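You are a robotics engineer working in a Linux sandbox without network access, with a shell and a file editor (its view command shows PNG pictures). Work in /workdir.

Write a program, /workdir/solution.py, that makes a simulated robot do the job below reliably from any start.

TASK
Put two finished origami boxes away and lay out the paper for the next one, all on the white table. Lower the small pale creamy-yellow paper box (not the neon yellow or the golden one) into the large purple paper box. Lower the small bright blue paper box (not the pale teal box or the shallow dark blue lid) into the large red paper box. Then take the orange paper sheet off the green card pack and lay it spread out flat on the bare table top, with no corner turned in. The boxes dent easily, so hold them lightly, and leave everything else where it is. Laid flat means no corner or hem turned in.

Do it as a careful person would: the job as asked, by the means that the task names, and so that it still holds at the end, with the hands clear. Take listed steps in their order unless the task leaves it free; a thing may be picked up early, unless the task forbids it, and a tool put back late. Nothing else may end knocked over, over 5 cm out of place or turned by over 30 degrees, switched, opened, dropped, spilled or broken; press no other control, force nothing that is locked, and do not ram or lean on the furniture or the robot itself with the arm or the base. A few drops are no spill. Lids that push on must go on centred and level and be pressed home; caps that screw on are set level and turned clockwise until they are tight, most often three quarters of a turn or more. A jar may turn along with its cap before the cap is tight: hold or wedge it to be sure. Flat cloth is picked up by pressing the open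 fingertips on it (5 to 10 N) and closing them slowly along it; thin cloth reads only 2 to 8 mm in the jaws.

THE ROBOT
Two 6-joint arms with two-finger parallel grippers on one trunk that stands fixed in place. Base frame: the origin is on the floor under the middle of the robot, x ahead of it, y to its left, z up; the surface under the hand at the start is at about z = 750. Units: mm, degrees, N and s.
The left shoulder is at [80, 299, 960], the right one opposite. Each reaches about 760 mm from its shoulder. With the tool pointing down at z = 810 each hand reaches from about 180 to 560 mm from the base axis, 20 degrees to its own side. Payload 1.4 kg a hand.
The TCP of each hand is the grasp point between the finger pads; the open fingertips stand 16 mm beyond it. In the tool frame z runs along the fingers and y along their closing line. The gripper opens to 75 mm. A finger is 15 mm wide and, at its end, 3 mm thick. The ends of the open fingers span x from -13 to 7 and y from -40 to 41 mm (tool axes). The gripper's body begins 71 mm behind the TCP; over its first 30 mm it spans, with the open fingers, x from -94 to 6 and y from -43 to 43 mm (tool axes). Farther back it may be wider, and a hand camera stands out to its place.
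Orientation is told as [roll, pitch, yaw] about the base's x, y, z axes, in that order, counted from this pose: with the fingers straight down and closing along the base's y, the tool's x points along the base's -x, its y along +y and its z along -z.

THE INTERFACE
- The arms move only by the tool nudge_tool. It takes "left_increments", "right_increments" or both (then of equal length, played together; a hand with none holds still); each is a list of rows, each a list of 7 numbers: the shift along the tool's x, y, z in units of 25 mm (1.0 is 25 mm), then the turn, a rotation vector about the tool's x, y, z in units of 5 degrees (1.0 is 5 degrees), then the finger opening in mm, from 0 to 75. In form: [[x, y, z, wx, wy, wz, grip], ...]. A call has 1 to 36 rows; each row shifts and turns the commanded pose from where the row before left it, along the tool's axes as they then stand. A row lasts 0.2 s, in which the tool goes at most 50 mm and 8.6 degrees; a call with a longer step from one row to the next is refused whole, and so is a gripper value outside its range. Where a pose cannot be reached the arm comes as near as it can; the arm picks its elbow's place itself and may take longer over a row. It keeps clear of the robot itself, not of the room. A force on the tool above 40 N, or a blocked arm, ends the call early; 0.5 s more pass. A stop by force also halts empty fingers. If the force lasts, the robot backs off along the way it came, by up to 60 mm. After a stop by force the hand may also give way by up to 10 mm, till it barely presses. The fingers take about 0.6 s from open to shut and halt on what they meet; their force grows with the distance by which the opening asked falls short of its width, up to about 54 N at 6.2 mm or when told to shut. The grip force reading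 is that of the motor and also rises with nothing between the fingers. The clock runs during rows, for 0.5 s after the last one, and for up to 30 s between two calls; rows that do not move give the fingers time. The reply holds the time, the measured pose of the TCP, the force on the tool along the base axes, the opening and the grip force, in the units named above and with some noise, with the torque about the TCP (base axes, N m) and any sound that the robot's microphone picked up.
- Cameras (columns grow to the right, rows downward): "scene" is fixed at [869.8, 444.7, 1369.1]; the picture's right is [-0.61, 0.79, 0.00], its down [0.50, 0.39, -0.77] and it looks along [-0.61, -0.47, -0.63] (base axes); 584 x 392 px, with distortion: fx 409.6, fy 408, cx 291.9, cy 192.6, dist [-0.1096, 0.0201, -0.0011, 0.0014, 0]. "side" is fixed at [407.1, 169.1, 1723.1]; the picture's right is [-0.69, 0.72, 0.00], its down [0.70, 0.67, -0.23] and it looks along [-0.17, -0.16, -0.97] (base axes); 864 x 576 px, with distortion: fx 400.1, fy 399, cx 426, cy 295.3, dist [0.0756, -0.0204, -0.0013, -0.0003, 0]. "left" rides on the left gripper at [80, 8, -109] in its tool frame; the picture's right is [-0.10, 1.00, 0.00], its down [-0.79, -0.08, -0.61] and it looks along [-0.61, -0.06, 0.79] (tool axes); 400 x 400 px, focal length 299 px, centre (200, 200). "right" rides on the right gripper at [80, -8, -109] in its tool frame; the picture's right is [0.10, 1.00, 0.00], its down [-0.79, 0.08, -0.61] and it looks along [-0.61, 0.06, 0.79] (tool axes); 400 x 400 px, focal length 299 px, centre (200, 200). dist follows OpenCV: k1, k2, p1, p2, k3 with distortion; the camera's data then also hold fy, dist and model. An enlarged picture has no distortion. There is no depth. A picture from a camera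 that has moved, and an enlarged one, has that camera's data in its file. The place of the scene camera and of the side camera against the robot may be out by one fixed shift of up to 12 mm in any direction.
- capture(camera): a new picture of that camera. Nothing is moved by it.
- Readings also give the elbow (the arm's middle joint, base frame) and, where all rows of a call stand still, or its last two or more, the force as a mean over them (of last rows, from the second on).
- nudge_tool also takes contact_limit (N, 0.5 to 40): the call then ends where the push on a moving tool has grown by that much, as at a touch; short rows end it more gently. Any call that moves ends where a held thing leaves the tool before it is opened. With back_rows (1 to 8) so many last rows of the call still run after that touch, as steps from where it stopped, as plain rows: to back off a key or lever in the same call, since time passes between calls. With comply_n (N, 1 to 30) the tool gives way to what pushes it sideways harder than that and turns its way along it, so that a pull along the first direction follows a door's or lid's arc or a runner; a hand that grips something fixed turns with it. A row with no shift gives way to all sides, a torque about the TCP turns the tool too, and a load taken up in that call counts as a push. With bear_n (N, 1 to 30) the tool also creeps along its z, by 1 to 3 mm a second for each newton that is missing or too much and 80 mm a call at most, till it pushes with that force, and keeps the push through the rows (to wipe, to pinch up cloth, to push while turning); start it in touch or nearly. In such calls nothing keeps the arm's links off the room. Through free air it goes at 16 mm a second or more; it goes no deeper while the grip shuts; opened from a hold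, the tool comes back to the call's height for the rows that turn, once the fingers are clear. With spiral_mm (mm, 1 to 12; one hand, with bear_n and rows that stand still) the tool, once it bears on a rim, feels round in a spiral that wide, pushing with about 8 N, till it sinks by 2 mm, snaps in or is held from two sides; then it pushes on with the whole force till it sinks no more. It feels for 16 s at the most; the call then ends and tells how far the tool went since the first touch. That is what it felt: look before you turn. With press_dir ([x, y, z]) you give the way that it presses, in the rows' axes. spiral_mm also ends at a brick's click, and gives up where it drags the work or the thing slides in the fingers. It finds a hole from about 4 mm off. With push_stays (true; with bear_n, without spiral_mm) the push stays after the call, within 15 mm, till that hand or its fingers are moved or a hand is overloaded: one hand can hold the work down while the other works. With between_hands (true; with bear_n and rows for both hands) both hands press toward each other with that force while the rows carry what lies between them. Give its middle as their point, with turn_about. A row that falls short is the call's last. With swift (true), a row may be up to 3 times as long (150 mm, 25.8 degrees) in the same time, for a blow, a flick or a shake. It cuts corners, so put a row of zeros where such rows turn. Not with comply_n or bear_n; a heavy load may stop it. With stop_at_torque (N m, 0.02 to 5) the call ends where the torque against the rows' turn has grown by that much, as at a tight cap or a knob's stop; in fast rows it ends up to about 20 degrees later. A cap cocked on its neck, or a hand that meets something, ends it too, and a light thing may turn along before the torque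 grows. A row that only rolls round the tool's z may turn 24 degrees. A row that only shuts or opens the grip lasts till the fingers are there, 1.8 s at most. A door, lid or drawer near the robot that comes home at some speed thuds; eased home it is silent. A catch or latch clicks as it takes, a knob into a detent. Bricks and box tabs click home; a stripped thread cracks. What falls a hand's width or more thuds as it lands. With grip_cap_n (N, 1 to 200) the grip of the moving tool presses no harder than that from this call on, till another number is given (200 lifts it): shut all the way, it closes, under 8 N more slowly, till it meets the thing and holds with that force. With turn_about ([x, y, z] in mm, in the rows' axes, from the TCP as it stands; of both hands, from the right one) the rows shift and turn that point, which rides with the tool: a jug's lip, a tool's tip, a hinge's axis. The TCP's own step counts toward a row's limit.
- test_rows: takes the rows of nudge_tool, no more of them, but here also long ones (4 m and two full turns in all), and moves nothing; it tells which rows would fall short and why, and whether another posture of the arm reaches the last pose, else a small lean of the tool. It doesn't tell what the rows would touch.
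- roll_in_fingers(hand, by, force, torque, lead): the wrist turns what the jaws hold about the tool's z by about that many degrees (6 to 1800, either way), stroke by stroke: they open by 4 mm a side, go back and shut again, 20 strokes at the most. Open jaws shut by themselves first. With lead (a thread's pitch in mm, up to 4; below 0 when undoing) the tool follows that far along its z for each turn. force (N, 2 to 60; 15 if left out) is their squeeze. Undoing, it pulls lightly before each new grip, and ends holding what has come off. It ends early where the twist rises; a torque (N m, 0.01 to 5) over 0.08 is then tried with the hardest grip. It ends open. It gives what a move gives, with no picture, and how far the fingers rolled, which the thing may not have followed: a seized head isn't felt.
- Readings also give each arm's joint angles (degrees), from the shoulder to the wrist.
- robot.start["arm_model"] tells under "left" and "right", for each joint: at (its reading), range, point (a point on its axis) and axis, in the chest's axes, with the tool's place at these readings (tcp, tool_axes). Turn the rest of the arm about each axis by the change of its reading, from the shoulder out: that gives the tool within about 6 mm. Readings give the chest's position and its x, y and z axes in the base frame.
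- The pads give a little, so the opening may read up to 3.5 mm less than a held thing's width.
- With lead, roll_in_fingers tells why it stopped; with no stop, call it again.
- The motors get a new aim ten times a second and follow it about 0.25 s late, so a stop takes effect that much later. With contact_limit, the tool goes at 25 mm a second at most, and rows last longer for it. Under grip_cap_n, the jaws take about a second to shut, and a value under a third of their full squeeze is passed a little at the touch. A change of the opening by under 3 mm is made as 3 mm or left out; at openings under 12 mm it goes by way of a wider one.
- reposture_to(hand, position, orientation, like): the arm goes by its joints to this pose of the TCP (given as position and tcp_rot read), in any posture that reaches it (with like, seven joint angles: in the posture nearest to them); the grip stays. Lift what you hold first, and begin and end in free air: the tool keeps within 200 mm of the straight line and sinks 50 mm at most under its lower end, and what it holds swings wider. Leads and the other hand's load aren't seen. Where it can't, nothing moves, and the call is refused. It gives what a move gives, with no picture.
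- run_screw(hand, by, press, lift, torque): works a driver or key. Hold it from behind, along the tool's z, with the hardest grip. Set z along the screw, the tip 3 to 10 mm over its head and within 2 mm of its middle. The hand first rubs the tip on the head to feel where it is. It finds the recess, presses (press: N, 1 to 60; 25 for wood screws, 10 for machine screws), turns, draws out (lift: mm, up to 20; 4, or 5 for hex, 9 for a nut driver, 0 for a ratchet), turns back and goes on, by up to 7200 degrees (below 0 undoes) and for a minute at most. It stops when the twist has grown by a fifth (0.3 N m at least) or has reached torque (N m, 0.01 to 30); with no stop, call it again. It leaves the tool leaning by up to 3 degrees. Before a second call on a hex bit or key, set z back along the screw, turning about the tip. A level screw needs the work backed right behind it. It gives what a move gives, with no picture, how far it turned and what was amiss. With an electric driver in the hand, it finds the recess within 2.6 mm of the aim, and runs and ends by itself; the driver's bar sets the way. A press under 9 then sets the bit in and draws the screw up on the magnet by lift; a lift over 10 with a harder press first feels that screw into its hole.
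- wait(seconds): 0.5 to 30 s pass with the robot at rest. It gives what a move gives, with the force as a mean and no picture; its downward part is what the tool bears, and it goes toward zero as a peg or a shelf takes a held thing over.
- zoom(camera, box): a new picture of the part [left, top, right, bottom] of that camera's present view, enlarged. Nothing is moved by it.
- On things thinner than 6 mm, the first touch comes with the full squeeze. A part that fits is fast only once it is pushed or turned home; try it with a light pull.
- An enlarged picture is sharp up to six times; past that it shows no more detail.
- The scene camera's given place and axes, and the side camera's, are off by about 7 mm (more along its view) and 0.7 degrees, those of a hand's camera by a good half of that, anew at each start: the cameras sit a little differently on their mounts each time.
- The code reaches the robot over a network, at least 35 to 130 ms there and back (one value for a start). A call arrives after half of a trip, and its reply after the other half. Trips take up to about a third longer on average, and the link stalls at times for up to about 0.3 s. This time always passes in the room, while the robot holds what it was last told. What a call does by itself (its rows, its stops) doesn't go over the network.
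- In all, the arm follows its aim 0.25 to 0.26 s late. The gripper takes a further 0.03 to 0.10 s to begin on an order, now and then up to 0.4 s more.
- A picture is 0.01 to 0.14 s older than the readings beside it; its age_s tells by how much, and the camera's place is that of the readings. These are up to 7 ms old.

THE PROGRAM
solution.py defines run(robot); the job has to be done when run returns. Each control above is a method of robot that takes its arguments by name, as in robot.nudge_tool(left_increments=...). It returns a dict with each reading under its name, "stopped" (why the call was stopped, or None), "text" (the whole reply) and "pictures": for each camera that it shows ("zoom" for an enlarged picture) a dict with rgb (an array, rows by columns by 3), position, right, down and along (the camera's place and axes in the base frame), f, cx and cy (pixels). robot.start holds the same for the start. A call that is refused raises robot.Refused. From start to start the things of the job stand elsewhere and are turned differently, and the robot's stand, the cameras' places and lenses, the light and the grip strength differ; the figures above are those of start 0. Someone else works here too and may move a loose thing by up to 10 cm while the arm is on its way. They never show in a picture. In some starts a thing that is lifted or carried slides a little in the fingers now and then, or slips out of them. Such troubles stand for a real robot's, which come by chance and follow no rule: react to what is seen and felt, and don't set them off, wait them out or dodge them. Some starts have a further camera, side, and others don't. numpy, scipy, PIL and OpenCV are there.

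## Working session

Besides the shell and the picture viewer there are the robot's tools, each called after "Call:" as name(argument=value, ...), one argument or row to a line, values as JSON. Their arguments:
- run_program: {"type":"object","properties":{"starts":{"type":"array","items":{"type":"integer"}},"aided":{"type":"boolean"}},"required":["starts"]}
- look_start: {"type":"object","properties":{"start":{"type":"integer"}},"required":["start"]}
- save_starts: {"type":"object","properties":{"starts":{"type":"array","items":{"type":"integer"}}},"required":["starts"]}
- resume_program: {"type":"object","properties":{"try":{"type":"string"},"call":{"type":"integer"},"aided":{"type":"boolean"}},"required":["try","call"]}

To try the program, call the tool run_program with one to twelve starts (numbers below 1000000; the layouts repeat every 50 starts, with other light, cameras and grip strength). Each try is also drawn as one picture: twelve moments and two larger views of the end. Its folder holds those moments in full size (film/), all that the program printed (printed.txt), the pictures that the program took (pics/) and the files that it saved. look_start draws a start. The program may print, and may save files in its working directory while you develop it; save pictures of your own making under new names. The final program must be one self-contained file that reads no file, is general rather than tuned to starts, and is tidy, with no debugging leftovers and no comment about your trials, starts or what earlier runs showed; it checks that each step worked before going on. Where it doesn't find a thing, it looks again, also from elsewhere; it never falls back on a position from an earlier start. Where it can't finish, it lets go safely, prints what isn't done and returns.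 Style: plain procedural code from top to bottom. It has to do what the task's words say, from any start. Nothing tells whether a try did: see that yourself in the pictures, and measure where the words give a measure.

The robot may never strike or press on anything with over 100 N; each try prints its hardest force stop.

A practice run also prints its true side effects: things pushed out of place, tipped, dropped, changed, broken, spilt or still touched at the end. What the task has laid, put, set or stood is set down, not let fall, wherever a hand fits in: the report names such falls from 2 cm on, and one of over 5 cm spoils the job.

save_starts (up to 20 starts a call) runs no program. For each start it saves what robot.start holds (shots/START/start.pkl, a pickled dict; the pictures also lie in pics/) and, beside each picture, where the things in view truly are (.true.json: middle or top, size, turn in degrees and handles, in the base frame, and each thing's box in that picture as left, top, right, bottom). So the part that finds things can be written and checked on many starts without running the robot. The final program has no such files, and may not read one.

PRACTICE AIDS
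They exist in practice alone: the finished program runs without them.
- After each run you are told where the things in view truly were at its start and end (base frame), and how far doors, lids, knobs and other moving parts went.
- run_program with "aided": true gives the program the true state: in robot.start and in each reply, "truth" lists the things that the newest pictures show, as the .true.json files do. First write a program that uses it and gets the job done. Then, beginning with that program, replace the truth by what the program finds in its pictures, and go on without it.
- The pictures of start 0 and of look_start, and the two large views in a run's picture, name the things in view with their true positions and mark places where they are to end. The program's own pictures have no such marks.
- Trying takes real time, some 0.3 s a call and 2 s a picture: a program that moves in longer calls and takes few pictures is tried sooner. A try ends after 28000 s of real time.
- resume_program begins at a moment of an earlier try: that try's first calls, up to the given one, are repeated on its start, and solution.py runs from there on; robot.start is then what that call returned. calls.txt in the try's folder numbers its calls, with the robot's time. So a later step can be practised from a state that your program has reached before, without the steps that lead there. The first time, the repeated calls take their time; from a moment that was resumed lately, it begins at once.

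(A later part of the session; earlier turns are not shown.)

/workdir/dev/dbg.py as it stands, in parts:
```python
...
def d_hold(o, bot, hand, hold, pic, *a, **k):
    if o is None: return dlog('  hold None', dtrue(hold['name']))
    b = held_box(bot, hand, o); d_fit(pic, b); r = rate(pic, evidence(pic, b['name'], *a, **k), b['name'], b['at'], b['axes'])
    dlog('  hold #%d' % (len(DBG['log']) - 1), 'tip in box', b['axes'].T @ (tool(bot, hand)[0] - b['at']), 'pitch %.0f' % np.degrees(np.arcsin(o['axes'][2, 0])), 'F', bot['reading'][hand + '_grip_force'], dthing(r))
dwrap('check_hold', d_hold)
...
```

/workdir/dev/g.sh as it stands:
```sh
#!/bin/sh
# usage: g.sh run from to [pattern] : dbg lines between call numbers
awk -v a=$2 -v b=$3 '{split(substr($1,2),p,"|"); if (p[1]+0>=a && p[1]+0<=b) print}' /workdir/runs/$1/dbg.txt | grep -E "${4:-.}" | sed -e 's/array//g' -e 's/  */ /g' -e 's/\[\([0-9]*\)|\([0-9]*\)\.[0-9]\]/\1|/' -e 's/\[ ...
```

Call:
run_program(
  starts=[4005,4019,4042,4046,4011,4007,4009,4055,4069,4061],
)

```text
start 4005: the program ran to its end; ended at 358 s after 211 calls; force stops 0; side effects: none; picture: runs/045_start4005/film.png
truly, at the start (base frame, mm): pale yellow paper box middle [624.0, -297.0, 788.0], turned -110.0 degrees; purple large paper box middle [660.0, 17.0, 768.0], turned -11.0 degrees; blue paper box middle [600.0, -271.0, 763.0], turned -109.0 degrees; red large paper box middle [455.0, -37.0, 768.0], turned -178.0 degrees; orange paper sheet middle [233.0, -346.0, 763.0], its own corners [[226.0, -241.0, 763.0], [128.0, -354.0, 763.0], [241.0, -452.0, 763.0], [339.0, -339.0, 763.0]], 100% lying open; white craft table top [382.0, -382.0, 750.0], turned -135.0 degrees; sealed card pack middle [233.0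, -346.0, 756.0], turned -135.0 degrees; pale green paper sheet middle [438.0, -438.0, 751.0], its own corners [[443.0, -332.0, 752.0], [332.0, -434.0, 754.0], [433.0, -544.0, 750.0], [544.0, -443.0, 750.0]], 100% lying open; pale teal paper box middle [582.0, -494.0, 788.0], turned -93.0 degrees; golden yellow paper box middle [476.0, -592.0, 763.0], turned -180.0 degrees; green paper box middle [549.0, -524.0, 763.0], turned -166.0 degrees; bone folder middle [230.0, -661.0, 753.0], turned -51.0 degrees; hot pink paper box middle [606.0, -452.0, 763.0], turned -152.0 degrees; neon yellow paper box middle [642.0, -342.0, 763.0], turned -107.0 degrees
truly, at the end (base frame, mm): pale yellow paper box middle [657.0, 13.0, 764.0], turned -16.0 degrees; purple large paper box middle [655.0, 19.0, 768.0], turned -13.0 degrees; blue paper box middle [452.0, -41.0, 764.0], turned -87.0 degrees; red large paper box middle [453.0, -43.0, 768.0], turned -175.0 degrees; orange paper sheet middle [504.0, -235.0, 750.0], its own corners [[498.0, -129.0, 750.0], [399.0, -242.0, 750.0], [511.0, -341.0, 750.0], [610.0, -228.0, 750.0]], 100% lying open; white craft table top [382.0, -382.0, 750.0], turned -135.0 degrees; sealed card pack middle [233.0, -346.0, 756.0], turned -135.0 degrees; pale green paper sheet middle [438.0, -438.0, 751.0], its own corners [[443.0, -332.0, 752.0], [332.0, -434.0, 754.0], [433.0, -544.0, 750.0], [544.0, -443.0, 750.0]], 100% lying open; bone folder middle [230.0, -661.0, 753.0], turned -51.0 degrees; golden yellow paper box middle [476.0, -592.0, 763.0], turned -180.0 degrees; green paper box middle [549.0, -524.0, 763.0], turned -166.0 degrees; pale teal paper box middle [582.0, -494.0, 788.0], turned -93.0 degrees

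start 4019: the program ran to its end; ended at 1479 s after 865 calls; force stops 0; side effects: none; picture: runs/045_start4019/film.png
truly, at the start (base frame, mm): pale yellow paper box middle [589.0, -332.0, 788.0], turned -110.0 degrees; purple large paper box middle [626.0, 15.0, 768.0], turned 21.0 degrees; blue paper box middle [565.0, -306.0, 763.0], turned -109.0 degrees; red large paper box middle [452.0, -32.0, 768.0], turned -177.0 degrees; orange paper sheet middle [198.0, -382.0, 763.0], its own corners [[191.0, -276.0, 763.0], [92.0, -389.0, 763.0], [205.0, -488.0, 763.0], [304.0, -374.0, 763.0]], 100% lying open; white craft table top [347.0, -417.0, 750.0], turned -135.0 degrees; sealed card pack middle [198.0, -382.0, 756.0], turned -135.0 degrees; pale green paper sheet middle [403.0, -473.0, 751.0], its own corners [[407.0, -367.0, 752.0], [297.0, -469.0, 754.0], [398.0, -579.0, 750.0], [509.0, -478.0, 750.0]], 100% lying open; pale teal paper box middle [546.0, -529.0, 788.0], turned -93.0 degrees; neon yellow paper box middle [606.0, -377.0, 763.0], turned -107.0 degrees; hot pink paper box middle [571.0, -487.0, 763.0], turned -152.0 degrees; green paper box middle [514.0, -559.0, 763.0], turned -166.0 degrees; golden yellow paper box middle [441.0, -627.0, 763.0], turned -180.0 degrees
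truly, at the end (base frame, mm): pale yellow paper box middle [370.0, -224.0, 763.0], turned -63.0 degrees; purple large paper box middle [626.0, 15.0, 768.0], turned 21.0 degrees; blue paper box middle [448.0, -40.0, 764.0], turned -88.0 degrees; red large paper box middle [446.0, -34.0, 768.0], turned -177.0 degrees; orange paper sheet middle [-4.0, -636.0, 750.0], its own corners [[-10.0, -530.0, 750.0], [-110.0, -642.0, 750.0], [2.0, -742.0, 750.0], [102.0, -630.0, 750.0]], 100% lying open; white craft table top [347.0, -417.0, 750.0], turned -135.0 degrees; sealed card pack middle [198.0, -382.0, 756.0], turned -135.0 degrees; pale green paper sheet middle [403.0, -473.0, 751.0], its own corners [[407.0, -367.0, 752.0], [297.0, -469.0, 754.0], [398.0, -579.0, 750.0], [509.0, -478.0, 750.0]], 100% lying open; bone folder middle [195.0, -696.0, 753.0], turned -51.0 degrees; golden yellow paper box middle [441.0, -627.0, 763.0], turned -180.0 degrees; pale teal paper box middle [546.0, -529.0, 788.0], turned -93.0 degrees; green paper box middle [514.0, -559.0, 763.0], turned -166.0 degrees; hot pink paper box middle [571.0, -487.0, 763.0], turned -152.0 degrees
Not done: the pale yellow box is not in the purple box.

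start 4042: the program ran to its end; ended at 305 s after 185 calls; force stops 0; side effects: none; picture: runs/045_start4042/film.png
truly, at the start (base frame, mm): pale yellow paper box middle [589.0, -262.0, 788.0], turned -110.0 degrees; purple large paper box middle [655.0, 140.0, 768.0], turned 25.0 degrees; blue paper box middle [565.0, -235.0, 763.0], turned -109.0 degrees; red large paper box middle [421.0, -30.0, 768.0], turned 81.0 degrees; orange paper sheet middle [198.0, -311.0, 763.0], its own corners [[191.0, -205.0, 763.0], [92.0, -319.0, 763.0], [205.0, -417.0, 763.0], [304.0, -304.0, 763.0]], 100% lying open; white craft table top [346.0, -346.0, 750.0], turned -135.0 degrees; pale green paper sheet middle [403.0, -403.0, 751.0], its own corners [[407.0, -297.0, 752.0], [297.0, -398.0, 754.0], [398.0, -509.0, 750.0], [509.0, -407.0, 750.0]], 100% lying open; sealed card pack middle [198.0, -311.0, 756.0], turned -135.0 degrees; pale teal paper box middle [546.0, -459.0, 788.0], turned -93.0 degrees; green paper box middle [514.0, -489.0, 763.0], turned -166.0 degrees; hot pink paper box middle [571.0, -416.0, 763.0], turned -152.0 degrees; neon yellow paper box middle [606.0, -307.0, 763.0], turned -107.0 degrees; golden yellow paper box middle [440.0, -557.0, 763.0], turned -180.0 degrees; bone folder middle [194.0, -626.0, 753.0], turned -51.0 degrees; coat button middle [629.0, -120.0, 752.0], turned -106.0 degrees; coat button middle [686.0, -177.0, 752.0], turned -48.0 degrees
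truly, at the end (base frame, mm): pale yellow paper box middle [655.0, 147.0, 764.0], turned 24.0 degrees; purple large paper box middle [648.0, 147.0, 768.0], turned 21.0 degrees; blue paper box middle [418.0, -34.0, 764.0], turned -99.0 degrees; red large paper box middle [417.0, -31.0, 768.0], turned 82.0 degrees; orange paper sheet middle [475.0, -208.0, 750.0], its own corners [[465.0, -102.0, 750.0], [369.0, -217.0, 750.0], [484.0, -313.0, 750.0], [580.0, -198.0, 750.0]], 100% lying open; white craft table top [346.0, -346.0, 750.0], turned -135.0 degrees; sealed card pack middle [198.0, -311.0, 756.0], turned -135.0 degrees; pale green paper sheet middle [403.0, -403.0, 751.0], its own corners [[407.0, -297.0, 752.0], [297.0, -398.0, 754.0], [398.0, -509.0, 750.0], [509.0, -407.0, 750.0]], 100% lying open; bone folder middle [194.0, -626.0, 753.0], turned -51.0 degrees; golden yellow paper box middle [440.0, -557.0, 763.0], turned -180.0 degrees; green paper box middle [514.0, -489.0, 763.0], turned -166.0 degrees; pale teal paper box middle [546.0, -459.0, 788.0], turned -93.0 degrees; hot pink paper box middle [571.0, -416.0, 763.0], turned -152.0 degrees; rubber stamp middle [283.0, -778.0, 789.0], turned -125.0 degrees
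The left hand: stopped in row 1 (left hand): the held thing left the tool; the commanded pose is now the measured one
The left hand: stopped in row 2 (left hand): the held thing left the tool; the commanded pose is now the measured one

start 4046: the program ran to its end; ended at 616 s after 324 calls; force stops 0; side effects: none; picture: runs/045_start4046/film.png
truly, at the start (base frame, mm): pale yellow paper box middle [554.0, -226.0, 788.0], turned -110.0 degrees; purple large paper box middle [566.0, 234.0, 768.0], turned -110.0 degrees; blue paper box middle [530.0, -200.0, 763.0], turned -109.0 degrees; red large paper box middle [356.0, -34.0, 768.0], turned 80.0 degrees; orange paper sheet middle [163.0, -276.0, 763.0], its own corners [[155.0, -170.0, 763.0], [57.0, -283.0, 763.0], [170.0, -382.0, 763.0], [268.0, -268.0, 763.0]], 100% lying open; white craft table top [311.0, -311.0, 750.0], turned -135.0 degrees; pale green paper sheet middle [367.0, -367.0, 751.0], its own corners [[372.0, -261.0, 752.0], [262.0, -363.0, 754.0], [363.0, -473.0, 750.0], [473.0, -372.0, 750.0]], 100% lying open; sealed card pack middle [163.0, -276.0, 756.0], turned -135.0 degrees; pale teal paper box middle [511.0, -423.0, 788.0], turned -93.0 degrees; neon yellow paper box middle [571.0, -271.0, 763.0], turned -107.0 degrees; hot pink paper box middle [536.0, -381.0, 763.0], turned -152.0 degrees; green paper box middle [478.0, -453.0, 763.0], turned -166.0 degrees; golden yellow paper box middle [405.0, -521.0, 763.0], turned -180.0 degrees; coat button middle [594.0, -85.0, 752.0], turned -106.0 degrees; coat button middle [619.0, -25.0, 752.0], turned -69.0 degrees; coat button middle [651.0, -141.0, 752.0], turned -48.0 degrees
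truly, at the end (base frame, mm): pale yellow paper box middle [562.0, 234.0, 764.0], turned -109.0 degrees; purple large paper box middle [564.0, 232.0, 768.0], turned -109.0 degrees; blue paper box middle [354.0, -33.0, 764.0], turned -97.0 degrees; red large paper box middle [353.0, -30.0, 768.0], turned 84.0 degrees; orange paper sheet middle [452.0, -172.0, 750.0], its own corners [[426.0, -69.0, 750.0], [349.0, -198.0, 750.0], [477.0, -275.0, 750.0], [555.0, -147.0, 750.0]], 100% lying open; white craft table top [311.0, -311.0, 750.0], turned -135.0 degrees; pale green paper sheet middle [367.0, -367.0, 751.0], its own corners [[372.0, -261.0, 752.0], [262.0, -363.0, 754.0], [363.0, -473.0, 750.0], [473.0, -372.0, 750.0]], 100% lying open; golden yellow paper box middle [405.0, -521.0, 763.0], turned -180.0 degrees; sealed card pack middle [163.0, -276.0, 756.0], turned -135.0 degrees; bone folder middle [159.0, -590.0, 753.0], turned -51.0 degrees; green paper box middle [478.0, -453.0, 763.0], turned -166.0 degrees; pale teal paper box middle [511.0, -423.0, 788.0], turned -93.0 degrees; hot pink paper box middle [536.0, -381.0, 763.0], turned -152.0 degrees; rubber stamp middle [248.0, -742.0, 789.0], turned -125.0 degrees; white paper lid middle [530.0, -615.0, 759.0], turned -144.0 degrees; glue stick cap middle [347.0, -813.0, 830.0], turned -135.0 degrees

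start 4011: the program ran to its end; ended at 636 s after 287 calls; force stops 0; side effects: none; picture: runs/045_start4011/film.png
truly, at the start (base frame, mm): pale yellow paper box middle [554.0, -297.0, 788.0], turned -110.0 degrees; purple large paper box middle [395.0, -115.0, 768.0], turned 154.0 degrees; blue paper box middle [530.0, -271.0, 763.0], turned -109.0 degrees; red large paper box middle [218.0, -150.0, 768.0], turned -41.0 degrees; orange paper sheet middle [163.0, -346.0, 763.0], its own corners [[155.0, -241.0, 763.0], [57.0, -354.0, 763.0], [170.0, -452.0, 763.0], [269.0, -339.0, 763.0]], 100% lying open; white craft table top [311.0, -382.0, 750.0], turned -135.0 degrees; sealed card pack middle [163.0, -346.0, 756.0], turned -135.0 degrees; pale green paper sheet middle [367.0, -438.0, 751.0], its own corners [[372.0, -332.0, 752.0], [262.0, -434.0, 754.0], [363.0, -544.0, 750.0], [473.0, -443.0, 750.0]], 100% lying open; pale teal paper box middle [511.0, -494.0, 788.0], turned -93.0 degrees; green paper box middle [478.0, -524.0, 763.0], turned -166.0 degrees; golden yellow paper box middle [405.0, -592.0, 763.0], turned -180.0 degrees; hot pink paper box middle [536.0, -452.0, 763.0], turned -152.0 degrees; neon yellow paper box middle [571.0, -342.0, 763.0], turned -107.0 degrees; bone folder middle [159.0, -661.0, 753.0], turned -51.0 degrees; coat button middle [594.0, -155.0, 752.0], turned -106.0 degrees; coat button middle [619.0, -95.0, 752.0], turned -69.0 degrees
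truly, at the end (base frame, mm): pale yellow paper box middle [388.0, -118.0, 764.0], turned -27.0 degrees; purple large paper box middle [396.0, -116.0, 768.0], turned 154.0 degrees; blue paper box middle [215.0, -152.0, 764.0], turned -42.0 degrees; red large paper box middle [218.0, -150.0, 768.0], turned -41.0 degrees; orange paper sheet middle [248.0, -558.0, 750.0], its own corners [[243.0, -452.0, 750.0], [142.0, -563.0, 750.0], [252.0, -664.0, 750.0], [353.0, -554.0, 750.0]], 100% lying open; white craft table top [311.0, -382.0, 750.0], turned -135.0 degrees; sealed card pack middle [163.0, -346.0, 756.0], turned -135.0 degrees; pale green paper sheet middle [367.0, -438.0, 751.0], its own corners [[372.0, -332.0, 752.0], [262.0, -434.0, 754.0], [363.0, -544.0, 750.0], [473.0, -443.0, 750.0]], 100% lying open; golden yellow paper box middle [405.0, -592.0, 763.0], turned -180.0 degrees; bone folder middle [159.0, -661.0, 753.0], turned -51.0 degrees; pale teal paper box middle [511.0, -494.0, 788.0], turned -93.0 degrees; green paper box middle [478.0, -524.0, 763.0], turned -166.0 degrees; hot pink paper box middle [536.0, -452.0, 763.0], turned -152.0 degrees
The right hand: stopped in row 1 (right hand): the held thing left the tool; the commanded pose is now the measured one

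start 4007: the program ran to its end; ended at 261 s after 162 calls; force stops 0; side effects: none; picture: runs/045_start4007/film.png
truly, at the start (base frame, mm): pale yellow paper box middle [589.0, -262.0, 788.0], turned -110.0 degrees; purple large paper box middle [413.0, 60.0, 768.0], turned -118.0 degrees; blue paper box middle [565.0, -235.0, 763.0], turned -109.0 degrees; red large paper box middle [429.0, -103.0, 768.0], turned -64.0 degrees; orange paper sheet middle [198.0, -311.0, 763.0], its own corners [[191.0, -205.0, 763.0], [92.0, -319.0, 763.0], [205.0, -417.0, 763.0], [304.0, -304.0, 763.0]], 100% lying open; white craft table top [347.0, -346.0, 750.0], turned -135.0 degrees; sealed card pack middle [198.0, -311.0, 756.0], turned -135.0 degrees; pale green paper sheet middle [403.0, -403.0, 751.0], its own corners [[407.0, -297.0, 752.0], [297.0, -398.0, 754.0], [398.0, -509.0, 750.0], [509.0, -407.0, 750.0]], 100% lying open; pale teal paper box middle [546.0, -458.0, 788.0], turned -93.0 degrees; green paper box middle [514.0, -488.0, 763.0], turned -166.0 degrees; neon yellow paper box middle [606.0, -306.0, 763.0], turned -107.0 degrees; hot pink paper box middle [571.0, -416.0, 763.0], turned -152.0 degrees; golden yellow paper box middle [441.0, -557.0, 763.0], turned -180.0 degrees; coat button middle [629.0, -120.0, 752.0], turned -106.0 degrees
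truly, at the end (base frame, mm): pale yellow paper box middle [408.0, 60.0, 764.0], turned -118.0 degrees; purple large paper box middle [411.0, 57.0, 768.0], turned -117.0 degrees; blue paper box middle [425.0, -104.0, 764.0], turned -155.0 degrees; red large paper box middle [428.0, -102.0, 768.0], turned -64.0 degrees; orange paper sheet middle [260.0, -512.0, 750.0], its own corners [[258.0, -406.0, 750.0], [154.0, -514.0, 750.0], [261.0, -618.0, 750.0], [366.0, -511.0, 750.0]], 100% lying open; white craft table top [347.0, -346.0, 750.0], turned -135.0 degrees; sealed card pack middle [198.0, -311.0, 756.0], turned -135.0 degrees; pale green paper sheet middle [403.0, -403.0, 751.0], its own corners [[407.0, -297.0, 752.0], [297.0, -398.0, 754.0], [398.0, -509.0, 750.0], [509.0, -407.0, 750.0]], 100% lying open; bone folder middle [195.0, -626.0, 753.0], turned -51.0 degrees; golden yellow paper box middle [441.0, -557.0, 763.0], turned -180.0 degrees; green paper box middle [514.0, -488.0, 763.0], turned -166.0 degrees; pale teal paper box middle [546.0, -458.0, 788.0], turned -93.0 degrees; hot pink paper box middle [571.0, -416.0, 763.0], turned -152.0 degrees; rubber stamp middle [283.0, -778.0, 789.0], turned -125.0 degrees

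start 4009: the program ran to its end; ended at 393 s after 200 calls; force stops 0; side effects: none; picture: runs/045_start4009/film.png
truly, at the start (base frame, mm): pale yellow paper box middle [589.0, -191.0, 788.0], turned -110.0 degrees; purple large paper box middle [500.0, 60.0, 768.0], turned -38.0 degrees; blue paper box middle [565.0, -165.0, 763.0], turned -109.0 degrees; red large paper box middle [398.0, 4.0, 768.0], turned -167.0 degrees; orange paper sheet middle [198.0, -240.0, 763.0], its own corners [[191.0, -135.0, 763.0], [92.0, -248.0, 763.0], [205.0, -346.0, 763.0], [304.0, -233.0, 763.0]], 100% lying open; white craft table top [346.0, -276.0, 750.0], turned -135.0 degrees; sealed card pack middle [198.0, -240.0, 756.0], turned -135.0 degrees; pale green paper sheet middle [403.0, -332.0, 751.0], its own corners [[407.0, -226.0, 752.0], [297.0, -328.0, 754.0], [398.0, -438.0, 750.0], [509.0, -337.0, 750.0]], 100% lying open; pale teal paper box middle [546.0, -388.0, 788.0], turned -93.0 degrees; hot pink paper box middle [571.0, -346.0, 763.0], turned -152.0 degrees; green paper box middle [514.0, -418.0, 763.0], turned -166.0 degrees; neon yellow paper box middle [606.0, -236.0, 763.0], turned -107.0 degrees; golden yellow paper box middle [440.0, -486.0, 763.0], turned -180.0 degrees; coat button middle [629.0, -49.0, 752.0], turned -106.0 degrees; bone folder middle [194.0, -555.0, 753.0], turned -51.0 degrees; coat button middle [686.0, -106.0, 752.0], turned -48.0 degrees
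truly, at the end (base frame, mm): pale yellow paper box middle [503.0, 60.0, 764.0], turned -38.0 degrees; purple large paper box middle [500.0, 60.0, 768.0], turned -38.0 degrees; blue paper box middle [402.0, 0.0, 764.0], turned -78.0 degrees; red large paper box middle [398.0, 4.0, 768.0], turned -167.0 degrees; orange paper sheet middle [471.0, -144.0, 750.0], its own corners [[470.0, -38.0, 750.0], [365.0, -144.0, 750.0], [471.0, -250.0, 750.0], [577.0, -143.0, 750.0]], 100% lying open; white craft table top [346.0, -276.0, 750.0], turned -135.0 degrees; bone folder middle [194.0, -555.0, 753.0], turned -51.0 degrees; pale green paper sheet middle [403.0, -332.0, 751.0], its own corners [[407.0, -226.0, 752.0], [297.0, -328.0, 754.0], [398.0, -438.0, 750.0], [509.0, -337.0, 750.0]], 100% lying open; golden yellow paper box middle [440.0, -486.0, 763.0], turned -180.0 degrees; sealed card pack middle [198.0, -240.0, 756.0], turned -135.0 degrees; rubber stamp middle [283.0, -707.0, 789.0], turned -125.0 degrees; green paper box middle [514.0, -418.0, 763.0], turned -166.0 degrees; pale teal paper box middle [546.0, -388.0, 788.0], turned -93.0 degrees; glue stick cap middle [382.0, -778.0, 830.0], turned -135.0 degrees; hot pink paper box middle [571.0, -346.0, 763.0], turned -152.0 degrees; dark blue paper lid middle [495.0, -665.0, 759.0], turned -123.0 degrees

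start 4055: the program ran to its end; ended at 350 s after 206 calls; force stops 0; side effects: none; picture: runs/045_start4055/film.png
truly, at the start (base frame, mm): pale yellow paper box middle [624.0, -297.0, 788.0], turned -110.0 degrees; purple large paper box middle [660.0, 17.0, 768.0], turned -11.0 degrees; blue paper box middle [600.0, -271.0, 763.0], turned -109.0 degrees; red large paper box middle [455.0, -37.0, 768.0], turned -178.0 degrees; orange paper sheet middle [233.0, -346.0, 763.0], its own corners [[226.0, -241.0, 763.0], [128.0, -354.0, 763.0], [241.0, -452.0, 763.0], [339.0, -339.0, 763.0]], 100% lying open; white craft table top [382.0, -382.0, 750.0], turned -135.0 degrees; sealed card pack middle [233.0, -346.0, 756.0], turned -135.0 degrees; pale green paper sheet middle [438.0, -438.0, 751.0], its own corners [[443.0, -332.0, 752.0], [332.0, -434.0, 754.0], [433.0, -544.0, 750.0], [544.0, -443.0, 750.0]], 100% lying open; pale teal paper box middle [582.0, -494.0, 788.0], turned -93.0 degrees; green paper box middle [549.0, -524.0, 763.0], turned -166.0 degrees; golden yellow paper box middle [476.0, -592.0, 763.0], turned -180.0 degrees; hot pink paper box middle [606.0, -452.0, 763.0], turned -152.0 degrees; neon yellow paper box middle [642.0, -342.0, 763.0], turned -107.0 degrees; bone folder middle [230.0, -661.0, 753.0], turned -51.0 degrees; coat button middle [665.0, -156.0, 752.0], turned -106.0 degrees
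truly, at the end (base frame, mm): pale yellow paper box middle [659.0, 19.0, 764.0], turned -12.0 degrees; purple large paper box middle [659.0, 22.0, 768.0], turned -13.0 degrees; blue paper box middle [454.0, -41.0, 764.0], turned -87.0 degrees; red large paper box middle [453.0, -43.0, 768.0], turned -175.0 degrees; orange paper sheet middle [520.0, -230.0, 750.0], its own corners [[510.0, -125.0, 750.0], [415.0, -240.0, 750.0], [530.0, -336.0, 750.0], [626.0, -220.0, 750.0]], 100% lying open; white craft table top [382.0, -382.0, 750.0], turned -135.0 degrees; sealed card pack middle [233.0, -346.0, 756.0], turned -135.0 degrees; pale green paper sheet middle [438.0, -438.0, 751.0], its own corners [[443.0, -332.0, 752.0], [332.0, -434.0, 754.0], [433.0, -544.0, 750.0], [544.0, -443.0, 750.0]], 100% lying open; bone folder middle [230.0, -661.0, 753.0], turned -51.0 degrees; golden yellow paper box middle [476.0, -592.0, 763.0], turned -180.0 degrees; green paper box middle [549.0, -524.0, 763.0], turned -166.0 degrees; pale teal paper box middle [582.0, -494.0, 788.0], turned -93.0 degrees
The right hand: stopped in row 1 (right hand): the held thing left the tool; the commanded pose is now the measured one

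start 4069: the program ran to its end; ended at 431 s after 269 calls; force stops 0; side effects: none; picture: runs/045_start4069/film.png
truly, at the start (base frame, mm): pale yellow paper box middle [589.0, -332.0, 788.0], turned -110.0 degrees; purple large paper box middle [626.0, 15.0, 768.0], turned 21.0 degrees; blue paper box middle [565.0, -306.0, 763.0], turned -109.0 degrees; red large paper box middle [452.0, -32.0, 768.0], turned -177.0 degrees; orange paper sheet middle [198.0, -382.0, 763.0], its own corners [[191.0, -276.0, 763.0], [92.0, -389.0, 763.0], [205.0, -488.0, 763.0], [304.0, -374.0, 763.0]], 100% lying open; white craft table top [346.0, -417.0, 750.0], turned -135.0 degrees; sealed card pack middle [198.0, -382.0, 756.0], turned -135.0 degrees; pale green paper sheet middle [403.0, -473.0, 751.0], its own corners [[407.0, -367.0, 752.0], [297.0, -469.0, 754.0], [398.0, -579.0, 750.0], [509.0, -478.0, 750.0]], 100% lying open; neon yellow paper box middle [606.0, -377.0, 763.0], turned -107.0 degrees; coat button middle [629.0, -191.0, 752.0], turned -106.0 degrees; pale teal paper box middle [546.0, -529.0, 788.0], turned -93.0 degrees; hot pink paper box middle [571.0, -487.0, 763.0], turned -152.0 degrees; green paper box middle [514.0, -559.0, 763.0], turned -166.0 degrees; coat button middle [654.0, -131.0, 752.0], turned -69.0 degrees
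truly, at the end (base frame, mm): pale yellow paper box middle [618.0, 21.0, 764.0], turned -64.0 degrees; purple large paper box middle [616.0, 17.0, 768.0], turned 27.0 degrees; blue paper box middle [447.0, -39.0, 764.0], turned -88.0 degrees; red large paper box middle [444.0, -34.0, 768.0], turned -179.0 degrees; orange paper sheet middle [362.0, -229.0, 750.0], its own corners [[351.0, -124.0, 750.0], [256.0, -240.0, 750.0], [373.0, -335.0, 750.0], [467.0, -218.0, 750.0]], 100% lying open; white craft table top [346.0, -417.0, 750.0], turned -135.0 degrees; sealed card pack middle [198.0, -382.0, 756.0], turned -135.0 degrees; pale green paper sheet middle [403.0, -473.0, 751.0], its own corners [[407.0, -367.0, 752.0], [297.0, -469.0, 754.0], [398.0, -579.0, 750.0], [509.0, -478.0, 750.0]], 100% lying open; bone folder middle [194.0, -697.0, 753.0], turned -51.0 degrees; golden yellow paper box middle [440.0, -627.0, 763.0], turned -180.0 degrees; pale teal paper box middle [546.0, -529.0, 788.0], turned -93.0 degrees; green paper box middle [514.0, -559.0, 763.0], turned -166.0 degrees; hot pink paper box middle [571.0, -487.0, 763.0], turned -152.0 degrees
The left hand: stopped in row 4 (left hand): the held thing left the tool; the commanded pose is now the measured one
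The left hand: stopped in row 3 (left hand): the held thing left the tool; the commanded pose is now the measured one

start 4061: the program ran to its end; ended at 1375 s after 621 calls; force stops 0; side effects: none; picture: runs/045_start4061/film.png
truly, at the start (base frame, mm): pale yellow paper box middle [554.0, -297.0, 788.0], turned -110.0 degrees; purple large paper box middle [395.0, -115.0, 768.0], turned 154.0 degrees; blue paper box middle [530.0, -271.0, 763.0], turned -109.0 degrees; red large paper box middle [218.0, -150.0, 768.0], turned -41.0 degrees; orange paper sheet middle [163.0, -346.0, 763.0], its own corners [[155.0, -241.0, 763.0], [57.0, -354.0, 763.0], [170.0, -452.0, 763.0], [268.0, -339.0, 763.0]], 100% lying open; white craft table top [311.0, -382.0, 750.0], turned -135.0 degrees; pale green paper sheet middle [367.0, -438.0, 751.0], its own corners [[372.0, -332.0, 752.0], [262.0, -434.0, 754.0], [363.0, -544.0, 750.0], [473.0, -443.0, 750.0]], 100% lying open; sealed card pack middle [163.0, -346.0, 756.0], turned -135.0 degrees; pale teal paper box middle [511.0, -494.0, 788.0], turned -93.0 degrees; green paper box middle [478.0, -524.0, 763.0], turned -166.0 degrees; hot pink paper box middle [536.0, -452.0, 763.0], turned -152.0 degrees; golden yellow paper box middle [405.0, -592.0, 763.0], turned -180.0 degrees; neon yellow paper box middle [571.0, -342.0, 763.0], turned -107.0 degrees; bone folder middle [159.0, -661.0, 753.0], turned -51.0 degrees; coat button middle [594.0, -156.0, 752.0], turned -106.0 degrees; coat button middle [651.0, -212.0, 752.0], turned -48.0 degrees
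truly, at the end (base frame, mm): pale yellow paper box middle [391.0, -118.0, 764.0], turned -26.0 degrees; purple large paper box middle [397.0, -117.0, 768.0], turned 155.0 degrees; blue paper box middle [217.0, -152.0, 764.0], turned -43.0 degrees; red large paper box middle [219.0, -151.0, 768.0], turned -42.0 degrees; orange paper sheet middle [163.0, -346.0, 763.0], its own corners [[155.0, -241.0, 763.0], [57.0, -354.0, 763.0], [170.0, -452.0, 763.0], [268.0, -339.0, 763.0]], 100% lying open; white craft table top [311.0, -382.0, 750.0], turned -135.0 degrees; sealed card pack middle [163.0, -346.0, 756.0], turned -135.0 degrees; pale green paper sheet middle [367.0, -438.0, 751.0], its own corners [[372.0, -332.0, 752.0], [262.0, -434.0, 754.0], [363.0, -544.0, 750.0], [473.0, -443.0, 750.0]], 100% lying open; golden yellow paper box middle [405.0, -592.0, 763.0], turned -180.0 degrees; bone folder middle [159.0, -661.0, 753.0], turned -51.0 degrees; pale teal paper box middle [511.0, -494.0, 788.0], turned -93.0 degrees; green paper box middle [478.0, -524.0, 763.0], turned -166.0 degrees; hot pink paper box middle [536.0, -452.0, 763.0], turned -152.0 degrees; neon yellow paper box middle [573.0, -341.0, 763.0], turned -108.0 degrees
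The right hand: stopped in row 1 (right hand): the held thing left the tool; the commanded pose is now the measured one
Not done: the orange sheet does not lie flat on the bare table.
```

```bash
cd /workdir && sh dev/g.sh 045_start4019 0 700 "PLAN|APPROACH|LIFT|LOWER|find|REACH" 120 | sed -e 's/hand out of reach, approached as far as the arm can//' | head -90
```

```text
4| find purple [625.3 18.5 760.7] yaw 22 up [0. -0.] m 0.95 s 0.98 
4| find py [578.7 -332.9 765.5] yaw -19 up [0. -0.1] m 0.96 s 0.97 
4| PLAN py right h -19 side -1 lean 36 cost 0.52 ('purple', ([625.3, 18.5, 760.7]))
16| APPROACH True True
34| LIFT ok
37| LOWER False held
39| LOWER False held
43| LOWER False held
45| LOWER False held
54| LOWER True held
68| find py [410.5 -177.5 751.4] yaw 29 up [-0. -0.1] m 0.89 s 0.95 
68| PLAN py left h -61 side -1 lean 44 cost 1.05 ('purple', ([625.3, 18.5, 760.7]))
72| APPROACH True False
72| PLAN py right h 27 side -1 lean 36 cost 1.05 ('purple', ([625.3, 18.5, 760.7]))
86| APPROACH True True
92| LIFT ok
95| LOWER False held
97| LOWER False held
101| LOWER False held
103| LOWER False held
112| LOWER True held
125| find py [500.8 -132.9 754.6] yaw -32 up [-0.2 0.1] m 0.91 s 0.96 
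125| PLAN py left h -32 side -1 lean 44 cost 0.86 ('purple', ([625.3, 18.4, 760.7]))
128| APPROACH True False
128| PLAN py right h 52 side -1 lean 36 cost 1.27 ('purple', ([625.3, 18.4, 760.7]))
146| APPROACH True True
158| LIFT ok
162| LOWER False held
165| LOWER False held
169| LOWER False held
169| LOWER False held
178| LOWER True held
191| find py [368.3 -226.1 750.5] yaw 27 up [-0. -0.1] m 0.89 s 0.95 
191| PLAN py left h -63 side -1 lean 44 cost 1.15 ('purple', ([625.3, 18.4, 760.7]))
195| APPROACH True False
195| PLAN py right h -65 side -1 lean 36 cost 1.14 ('purple', ([625.3, 18.4, 760.7]))
210| APPROACH True True
220| LIFT ok
224| LOWER False held
224| LOWER False held
228| LOWER False held
230| LOWER False held
239| LOWER True held
258| find py [494.1 -134.5 749.] yaw -33 up [-0.2 0.1] m 0.89 s 0.94 
258| PLAN py left h -33 side -1 lean 44 cost 1.30 ('purple', ([625.5, 18.4, 760.9]))
261| APPROACH True False
261| PLAN py right h 56 side -1 lean 36 cost 0.76 ('purple', ([625.5, 18.4, 760.9]))
277| APPROACH True True
281| LIFT ok
285| LOWER False held
285| LOWER False held
289| LOWER False held
291| LOWER False held
299| LOWER True held
313| find py [362.7 -227.2 748.] yaw 25 up [-0.1 -0.2] m 0.87 s 0.93 
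313| PLAN py left h -65 side -1 lean 44 cost 1.45 ('purple', ([625.4, 18.4, 760.8]))
318| APPROACH True False
318| PLAN py right h 25 side -1 lean 36 cost 0.90 ('purple', ([625.4, 18.4, 760.8]))
332| APPROACH True True
337| LIFT ok
341| LOWER False held
341| LOWER False held
345| LOWER False held
345| LOWER False held
355| LOWER True held
368| find py [493.9 -134.2 748.6] yaw -34 up [-0.2 0.1] m 0.90 s 0.95 
368| PLAN py left h -34 side -1 lean 44 cost 1.35 ('purple', ([625.3, 18.5, 760.7]))
372| APPROACH True False
372| PLAN py right h 55 side -1 lean 32 cost 0.41 ('purple', ([625.3, 18.5, 760.7]))
389| APPROACH True True
393| LIFT ok
397| LOWER False held
397| LOWER False held
401| LOWER False held
401| LOWER False held
410| LOWER True held
424| find py [321.3 -185.8 762.8] yaw -3 up [0.2 -0.1] m 0.88 s 0.96 
424| PLAN py left h -93 side -1 lean 44 cost 0.77 ('purple', ([625.4, 18.4, 760.8]))
426| APPROACH True False
426| PLAN py left h -93 side -1 lean 36 cost 0.55 ('purple', ([625.4, 18.4, 760.8]))
437| APPROACH True True
443| LIFT ok
453| LOWER False held
453| LOWER False held
464| LOWER False held
464| LOWER False held
477| LOWER True held
495| find py [410.4 -188. 762.6] yaw 31 up [0.1 -0.] m 0.88 s 0.94 
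495| PLAN py left h -59 side -1 lean 44 cost 0.77 ('purple', ([625.5, 18.4, 760.9]))
498| APPROACH True False
```

```bash
cd /workdir && sh dev/g.sh 045_start4061 85 200 "STROKE|MAP|follow|move|REACH|find" 130 | sed -e 's/hand out of reach, approached as far as the arm can//' | head -70
```

```text
88| move r [231.5 -177.2 763.6] err [0.3 -0.2 -1.2] [-0.1 0. 0.2] 
90| move r [231.9 -177.5 812.4] err [-1. -0.8 -1.2] [-0.1 0.1 -0.1] 
92| move r [230.9 -178. 860.] err [0.2 -0.5 -1.1] [-0.1 0.1 0.] 
93| move r [260. -440. 1040.] err [-0.2 1.3 0.8] [-0.7 -0.4 -0.4] 
96| move l [400. 60. 960.] err [-0.2 2.4 1.7] [0.1 -0.1 -0.5] 
100| move l [260. 440. 1040.] err [3.2 -2.9 -1.3] [-0.5 -0. 0.7] 
101| move r [400. -60. 960.] err [3.8 -3.1 3.1] [-0. -0.2 1.3] 
105| move r [260. -440. 1040.] err [3.4 -0.1 -1.7] [0.4 -0.2 -0.6] 
106| move l [480. 300. 960.] err [-0.8 2.4 3.1] [0.3 -0.2 -0.4] 
110| move l [260. 440. 1040.] err [2.7 0.8 -2.5] [-0.1 0.4 0.3] 
111| move r [480. -300. 960.] err [-2. -1.1 3.] [-0.4 0.1 0.1] 
115| move r [260. -440. 1040.] err [4.3 1.9 -2.7] [0.3 0.2 0.1] 
117| move l [380. 540. 960.] err [0.1 0.7 0.7] [-0.1 -0.2 -0.1] 
121| move l [260. 440. 1040.] err [2.2 4.3 -2.4] [-0.4 -0.1 -1.] 
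123| move r [380. -540. 960.] err [0.9 -1.4 0.7] [0.2 -0.2 0.3] 
128| move r [260. -440. 1040.] err [0.5 0.4 -1.] [-0.2 -0. 0.2] 
130| move l [300. 100. 960.] err [-2. -1.3 -0.3] [0.2 0.2 0.4] 
133| find red [215.2 -145.3 742.7] yaw -42 up [1.2 -0.8] m 0.89 s 0.32 
135| follow #50 red [226.5 -151.7 745.3] yaw -43 up [0.3 -1.7] m 0.98 s 0.57 
135| follow #50 red [222.9 -145. 751.6] yaw -42 up [-0.2 0.7] m 0.97 s 0.43 
136| move l [260. 440. 1040.] err [3.8 -1.9 -2.9] [0.6 -0.4 0.7] 
138| find sheet [171.5 -351.2 763.9] yaw -42 up [0. 0.] m 0.94 s 0.70 
140| MAP room -75.0 best 24.0
140| STROKE ('right', 0, 25, ([186.3, -292.4, 762.6]), ([186.2, -400.8, 762.6]), 10, 195)
143| move l [283. -158.1 905.5] err [0.6 -1.6 3.8] [-0.1 -0.4 0.5] 
144| MAP room -75.0 best 24.0
144| STROKE ('right', 0, 25, ([186.3, -292.4, 762.6]), ([186.2, -400.8, 762.6]), 10, 195)
146| MAP room -75.0 best 24.0
146| STROKE ('right', 0, 25, ([186.3, -292.4, 762.6]), ([186.2, -400.8, 762.6]), 10, 195)
148| move l [260. 440. 1040.] err [1.6 -2.2 -0.] [-0.5 0.1 0.8] 
149| move r [47.9 -463.8 948.7] err [-0.8 -0.5 4.5] [-0.2 0.1 -0.4] 
150| MAP room -75.0 best 24.0
150| STROKE ('right', 0, 25, ([186.3, -292.4, 762.6]), ([186.2, -400.8, 762.6]), 10, 195)
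151| REACH right  row 13 (row 13: the arm would meet the robot's body; short by
152| REACH right  row 2 (row 2: the arm would meet the robot's body; short by 3
153| REACH right  row 3 (row 3: the arm would meet the robot's body; short by 5
154| REACH right  row 3 (row 3: the arm would meet the robot's body; short by 5
155| REACH right  row 2 (row 2: the arm would meet the robot's body; short by 3
155| move r [186.3 -292.4 832.6] err [-91.6 -115.3 114.6] [0.2 -25. -0.7] STOPPED None
156| REACH right  row 3 (row 3: the arm would meet the robot's body; short by 4
157| REACH right  row 2 (row 2: the arm would meet the robot's body; short by 4
158| REACH right  row 2 (row 2: the arm would meet the robot's body; short by 3
159| REACH right  row 2 (row 2: the arm would meet the robot's body; short by 3
160| REACH right  row 2 (row 2: the arm would meet the robot's body; short by 3
160| move r [186.3 -292.4 807.6] err [-91.7 -115.2 139.5] [0.2 -25. -0.7] STOPPED None
161| REACH right  row 3 (row 3: the arm would meet the robot's body; short by 4
162| REACH right  row 3 (row 3: the arm would meet the robot's body; short by 4
163| REACH right  row 3 (row 3: the arm would meet the robot's body; short by 4
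164| REACH right  row 3 (row 3: the arm would meet the robot's body; short by 4
165| REACH right  row 3 (row 3: the arm would meet the robot's body; short by 4
165| move r [186.3 -292.4 892.6] err [-91.8 -114.9 54.3] [0.1 -24.9 -0.8] STOPPED None
166| move r [260. -440. 1040.] err [-2.6 0.2 -3.] [-0. 0.6 -0.1] 
168| find sheet [171.5 -351.1 763.8] yaw -42 up [0. 0.] m 0.94 s 0.70 
170| MAP room -75.0 best 24.0
170| STROKE ('right', 0, 25, ([186.3, -292.4, 762.6]), ([186.1, -400.8, 762.6]), 10, 195)
172| move l [282.9 -158. 905.4] err [3.4 2.3 3.6] [-0.3 0. -0.5] 
173| MAP room -75.0 best 24.0
173| STROKE ('right', 0, 25, ([186.3, -292.4, 762.6]), ([186.1, -400.8, 762.6]), 10, 195)
175| MAP room -75.0 best 24.0
175| STROKE ('right', 0, 25, ([186.3, -292.4, 762.6]), ([186.1, -400.8, 762.6]), 10, 195)
177| move l [260. 440. 1040.] err [2.5 -3.4 -3.6] [0. -0. 1.] 
178| move r [47.8 -463.7 948.7] err [1.6 1.3 1.6] [0.4 0.1 0.3] 
179| MAP room -75.0 best 24.0
179| STROKE ('right', 0, 25, ([186.3, -292.4, 762.6]), ([186.1, -400.8, 762.6]), 10, 195)
180| REACH right  row 13 (row 13: the arm would meet the robot's body; short by
181| REACH right  row 3 (row 3: the arm would meet the robot's body; short by 5
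182| REACH right  row 3 (row 3: the arm would meet the robot's body; short by 5
183| REACH right  row 3 (row 3: the arm would meet the robot's body; short by 5
184| REACH right  row 3 (row 3: the arm would meet the robot's body; short by 5
184| move r [186.3 -292.4 832.6] err [-91.3 -115.1 114.] [0.2 -25.4 -0.1] STOPPED None
```

```bash
cd /workdir && sh dev/g.sh 045_start4019 0 130 "PLAN|APPROACH|LIFT|LOWER|find|REACH|follow|hold|move" 135 | grep -v "1040" | sed -e 's/tip in box/t/' | head -100
```

```text
4| find purple [625.3 18.5 760.7] yaw 22 up [0. -0.] m 0.95 s 0.98 
4| find py [578.7 -332.9 765.5] yaw -19 up [0. -0.1] m 0.96 s 0.97 
4| PLAN py right h -19 side -1 lean 36 cost 0.52 ('purple', ([625.3, 18.5, 760.7]))
5| move r [542.1 -348.3 870.] err [-3.2 0.2 3.1] [-0.5 0.5 0.] 
6| follow #2 py [574.7 -332.4 757.] yaw -16 up [1.8 1.1] m 0.94 s 0.88 
9| move r [559.1 -354.4 813.8] err [1.9 -0.2 0.2] [0.1 -0.4 -0.] 
10| follow #3 py [583.6 -332.9 756.9] yaw -16 up [4.4 1.9] m 0.95 s 0.92 
13| move r [577.8 -357.6 792.3] err [0.8 -0.7 -0.4] [0.1 -0.1 -0.2] 
14| follow #4 py [586.6 -330.5 758.8] yaw -16 up [6.1 2.9] m 0.96 s 0.93 
15| move r [585.9 -356.7 771.3] err [-1.1 0.7 1.] [0.1 0.3 0.4] 
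16| follow #5 py [588.6 -330. 759.8] yaw -16 up [6.6 3.5] m 0.97 s 0.89 
16| APPROACH True True
33| move r [586.7 -355.6 828.] err [0.7 0.1 -0.6] [0.1 0.1 -0.1] 
34| hold #6 t [3. -26.3 9.2] pitch 41 F 4.8 py [591. -330.1 816.2] yaw -17 up [6.5 3.4] m 0.97 s 0.90 
34| LIFT ok
36| move r [607. -16.4 839.4] err [1.3 -1.3 5.1] [0.3 -0.5 -0.3] 
37| hold #7 t [3.3 -26.9 9.] pitch 41 F 4.6 py [595.7 6.3 835.2] yaw 21 up [-0.7 0.2] m 0.98 s 0.91 
37| follow #7 None
37| LOWER False held
38| move r [607.6 -17.2 839.2] err [-2.5 1. -4.4] [-0.1 0.5 -0.1] 
39| hold #8 t [3. -27. 9.1] pitch 41 F 4.7 py [592.4 7.8 825.7] yaw 22 up [0.4 0.3] m 0.97 s 0.91 
39| follow #8 purple [625.7 5.6 736.6] yaw 25 up [2.8 4.7] m 0.97 s 0.98 
39| LOWER False held
42| move r [607.7 -17.7 839.6] err [-0.6 1.9 -2.5] [-0.2 0.2 0.] 
43| hold #11 t [3.1 -26.8 9.3] pitch 41 F 5.1 py [594.2 8. 827.9] yaw 22 up [0.3 -0.1] m 0.97 s 0.91 
43| follow #11 None
43| LOWER False held
44| move r [607.8 -17.6 839.8] err [-0.3 1. -3.3] [-0.2 0.3 0.1] 
45| hold #12 t [3.3 -26.9 9.1] pitch 41 F 4.5 py [594.5 7.2 827.6] yaw 22 up [0.3 -0.2] m 0.97 s 0.91 
45| follow #12 None
45| LOWER False held
47| move r [407.9 -218. 828.6] err [-1.6 -0.7 0.1] [-0.1 0. -0.] 
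48| hold #13 t [3.2 -27. 9.3] pitch 41 F 5.0 py [389.9 -197.1 819.3] yaw 30 up [0. 0.1] m 0.96 s 0.90 
50| move r [435.5 -200.4 812.8] err [0.9 0.8 1.4] [0. -0.1 0.2] 
51| hold #14 t [3.3 -26.9 9.1] pitch 41 F 4.6 py [420.2 -177.9 805.2] yaw 30 up [-0. -0.1] m 0.96 s 0.90 
53| move r [435.6 -200.4 805.6] err [-0.6 -0.2 -1.4] [0.1 -0.1 -0.] 
54| hold #15 t [3.5 -27.1 9.] pitch 41 F 5.3 py [418.4 -178.8 795.1] yaw 30 up [-0.2 0.1] m 0.96 s 0.90 
54| LOWER True held
55| move r [435.8 -200.4 782.5] err [0.1 0.2 0.7] [-0. 0.1 -0.1] 
56| hold #16 t [3.6 -27. 8.9] pitch 41 F 5.0 py [419.3 -178.7 774.3] yaw 30 up [-0. 0.1] m 0.97 s 0.90 
58| move r [435.9 -200.3 762.4] err [-0.2 0.5 -0.5] [-0.1 0. -0.2] 
61| move r [436. -199.7 812.] err [0.2 -0. 0.6] [0.1 -0. 0.2] 
63| move r [437.2 -199.7 860.] err [-1.3 -0.6 -0.3] [-0.1 0.2 0.] 
68| follow #20 purple [625. 18.6 761.] yaw 22 up [0.1 -0.2] m 0.98 s 0.99 
68| follow #20 purple [623. 14.3 764.] yaw 20 up [-0.4 0.5] m 0.99 s 1.00 
68| find py [410.5 -177.5 751.4] yaw 29 up [-0. -0.1] m 0.89 s 0.95 
68| PLAN py left h -61 side -1 lean 44 cost 1.05 ('purple', ([625.3, 18.5, 760.7]))
71| move l [370.7 -160.4 850.6] err [-0.2 -1.4 -0.3] [0.4 -0.1 0.3] 
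72| follow #21 py [416.2 -166.5 729.8] yaw 27 up [2.2 -0.4] m 0.97 s 0.49 
72| APPROACH True False
72| PLAN py right h 27 side -1 lean 36 cost 1.05 ('purple', ([625.3, 18.5, 760.7]))
75| move l [370.5 -161.7 860.] err [-0.2 -1.3 2.7] [0.1 -0.2 0.1] 
78| move r [402.3 -204.5 833.5] err [0.2 1.5 -0.1] [-0.2 -0.1 -0.] 
79| follow #22 py [413.7 -182.3 731.8] yaw 33 up [4.9 2.6] m 0.96 s 0.99 
81| move r [421.1 -209. 787.3] err [1.2 0.5 0.5] [-0. -0.2 -0.1] 
82| follow #23 py [415.5 -181. 734.] yaw 32 up [4.2 3.8] m 0.97 s 0.99 
83| move r [430.6 -202.1 768.4] err [-1.6 -1. -0.6] [-0.9 0.3 -0.] 
84| follow #24 py [416.4 -179.3 735.] yaw 32 up [3.8 4.2] m 0.96 s 0.97 
85| move r [435.5 -198. 746.1] err [0.3 -0.6 1.3] [-0.1 0.1 0.1] 
86| follow #25 py [417.3 -179.5 735.9] yaw 32 up [4. 4.4] m 0.97 s 0.92 
86| APPROACH True True
91| move r [438. -197.8 828.3] err [0.6 1.5 1.4] [0.3 -0. -0.2] 
92| hold #26 t [5.8 -27.2 11.3] pitch 42 F 2.4 py [419.2 -176.6 817.9] yaw 30 up [3.3 4.6] m 0.97 s 0.92 
92| LIFT ok
94| move r [609.6 -16.2 841.5] err [0.9 1.6 3.2] [0. -0.4 0.] 
95| hold #27 t [5.9 -26.8 11.4] pitch 42 F 2.5 py [595.4 8.3 833.4] yaw 21 up [-0.3 -0.4] m 0.98 s 0.93 
95| follow #27 None
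95| LOWER False held
96| move r [609.6 -15.8 841.6] err [0. 0.7 -0.1] [0.1 -0.1 0.4] 
97| hold #28 t [5.9 -27. 11.] pitch 41 F 2.6 py [594.4 8. 830.5] yaw 21 up [-0.1 -0.2] m 0.98 s 0.92 
97| follow #28 None
97| LOWER False held
100| move r [610. -16.3 841.7] err [-1.1 0.1 -1.6] [0.2 0.3 0.3] 
101| hold #31 t [6.2 -27. 11.3] pitch 41 F 2.7 py [593.3 6.7 828.9] yaw 21 up [0.4 0.1] m 0.97 s 0.92 
101| follow #31 None
101| LOWER False held
102| move r [610.4 -16.2 842.] err [0.5 -0.3 -1.2] [0.2 -0. -0.] 
103| hold #32 t [6.1 -27. 11.6] pitch 41 F 2.5 py [595.4 6.4 829.2] yaw 21 up [-0.1 0.1] m 0.97 s 0.92 
103| follow #32 purple [625.8 2.5 736.9] yaw 24 up [2. 4.] m 0.97 s 0.90 
103| LOWER False held
105| move r [519.4 -171.6 831.1] err [-0.9 -0.6 -1.] [-0.2 0.5 -0.1] 
106| hold #33 t [5.9 -27.2 11.3] pitch 42 F 2.6 py [491.8 -164. 818.9] yaw -30 up [0.4 0.6] m 0.97 s 0.91 
108| move r [535.2 -142.7 814.8] err [1.5 0.5 1.] [0.1 -0.3 -0.] 
109| hold #34 t [6.1 -27.1 11.2] pitch 42 F 3.0 py [510.2 -133.9 804.6] yaw -30 up [-0.1 -0.1] m 0.97 s 0.92 
111| move r [535.3 -142.5 807.7] err [1. 0.2 -0.1] [0.2 0. 0.1] 
112| hold #35 t [6.1 -27.6 11.4] pitch 42 F 2.4 py [509.4 -133.7 796.1] yaw -30 up [-0.1 0.] m 0.97 s 0.92 
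112| LOWER True held
113| move r [535.6 -142.7 784.9] err [0.1 0.1 0.9] [0.2 0.3 0.1] 
114| hold #36 t [5.4 -27.4 11.4] pitch 41 F 2.3 py [509.3 -133.6 774.4] yaw -30 up [0.1 -0.] m 0.98 s 0.92 
115| move r [535.1 -143.2 764.9] err [1. 0.1 1.2] [0. -0.1 0.] 
118| move r [535.7 -143.3 814.8] err [-0.7 0.1 0.1] [-0.1 0.2 0.] 
120| move r [536.1 -143. 860.] err [-0.4 -0.7 -1.5] [-0. -0. 0.1] 
125| follow #40 purple [625. 18.6 761.] yaw 22 up [0.1 -0.2] m 0.98 s 0.99 
125| follow #40 purple [623. 14.3 764.] yaw 20 up [-0.5 0.5] m 0.99 s 1.00 
125| find py [500.8 -132.9 754.6] yaw -32 up [-0.2 0.1] m 0.91 s 0.96 
125| PLAN py left h -32 side -1 lean 44 cost 0.86 ('purple', ([625.3, 18.4, 760.7]))
127| move l [457.7 -136.6 853.8] err [0.9 -3.7 4.2] [0.4 -0.7 -0.2] 
128| follow #41 py [507.9 -124.8 727.9] yaw -38 up [1.6 0.3] m 0.98 s 0.44 
128| APPROACH True False
128| PLAN py right h 52 side -1 lean 36 cost 1.27 ('purple', ([625.3, 18.4, 760.7]))
```

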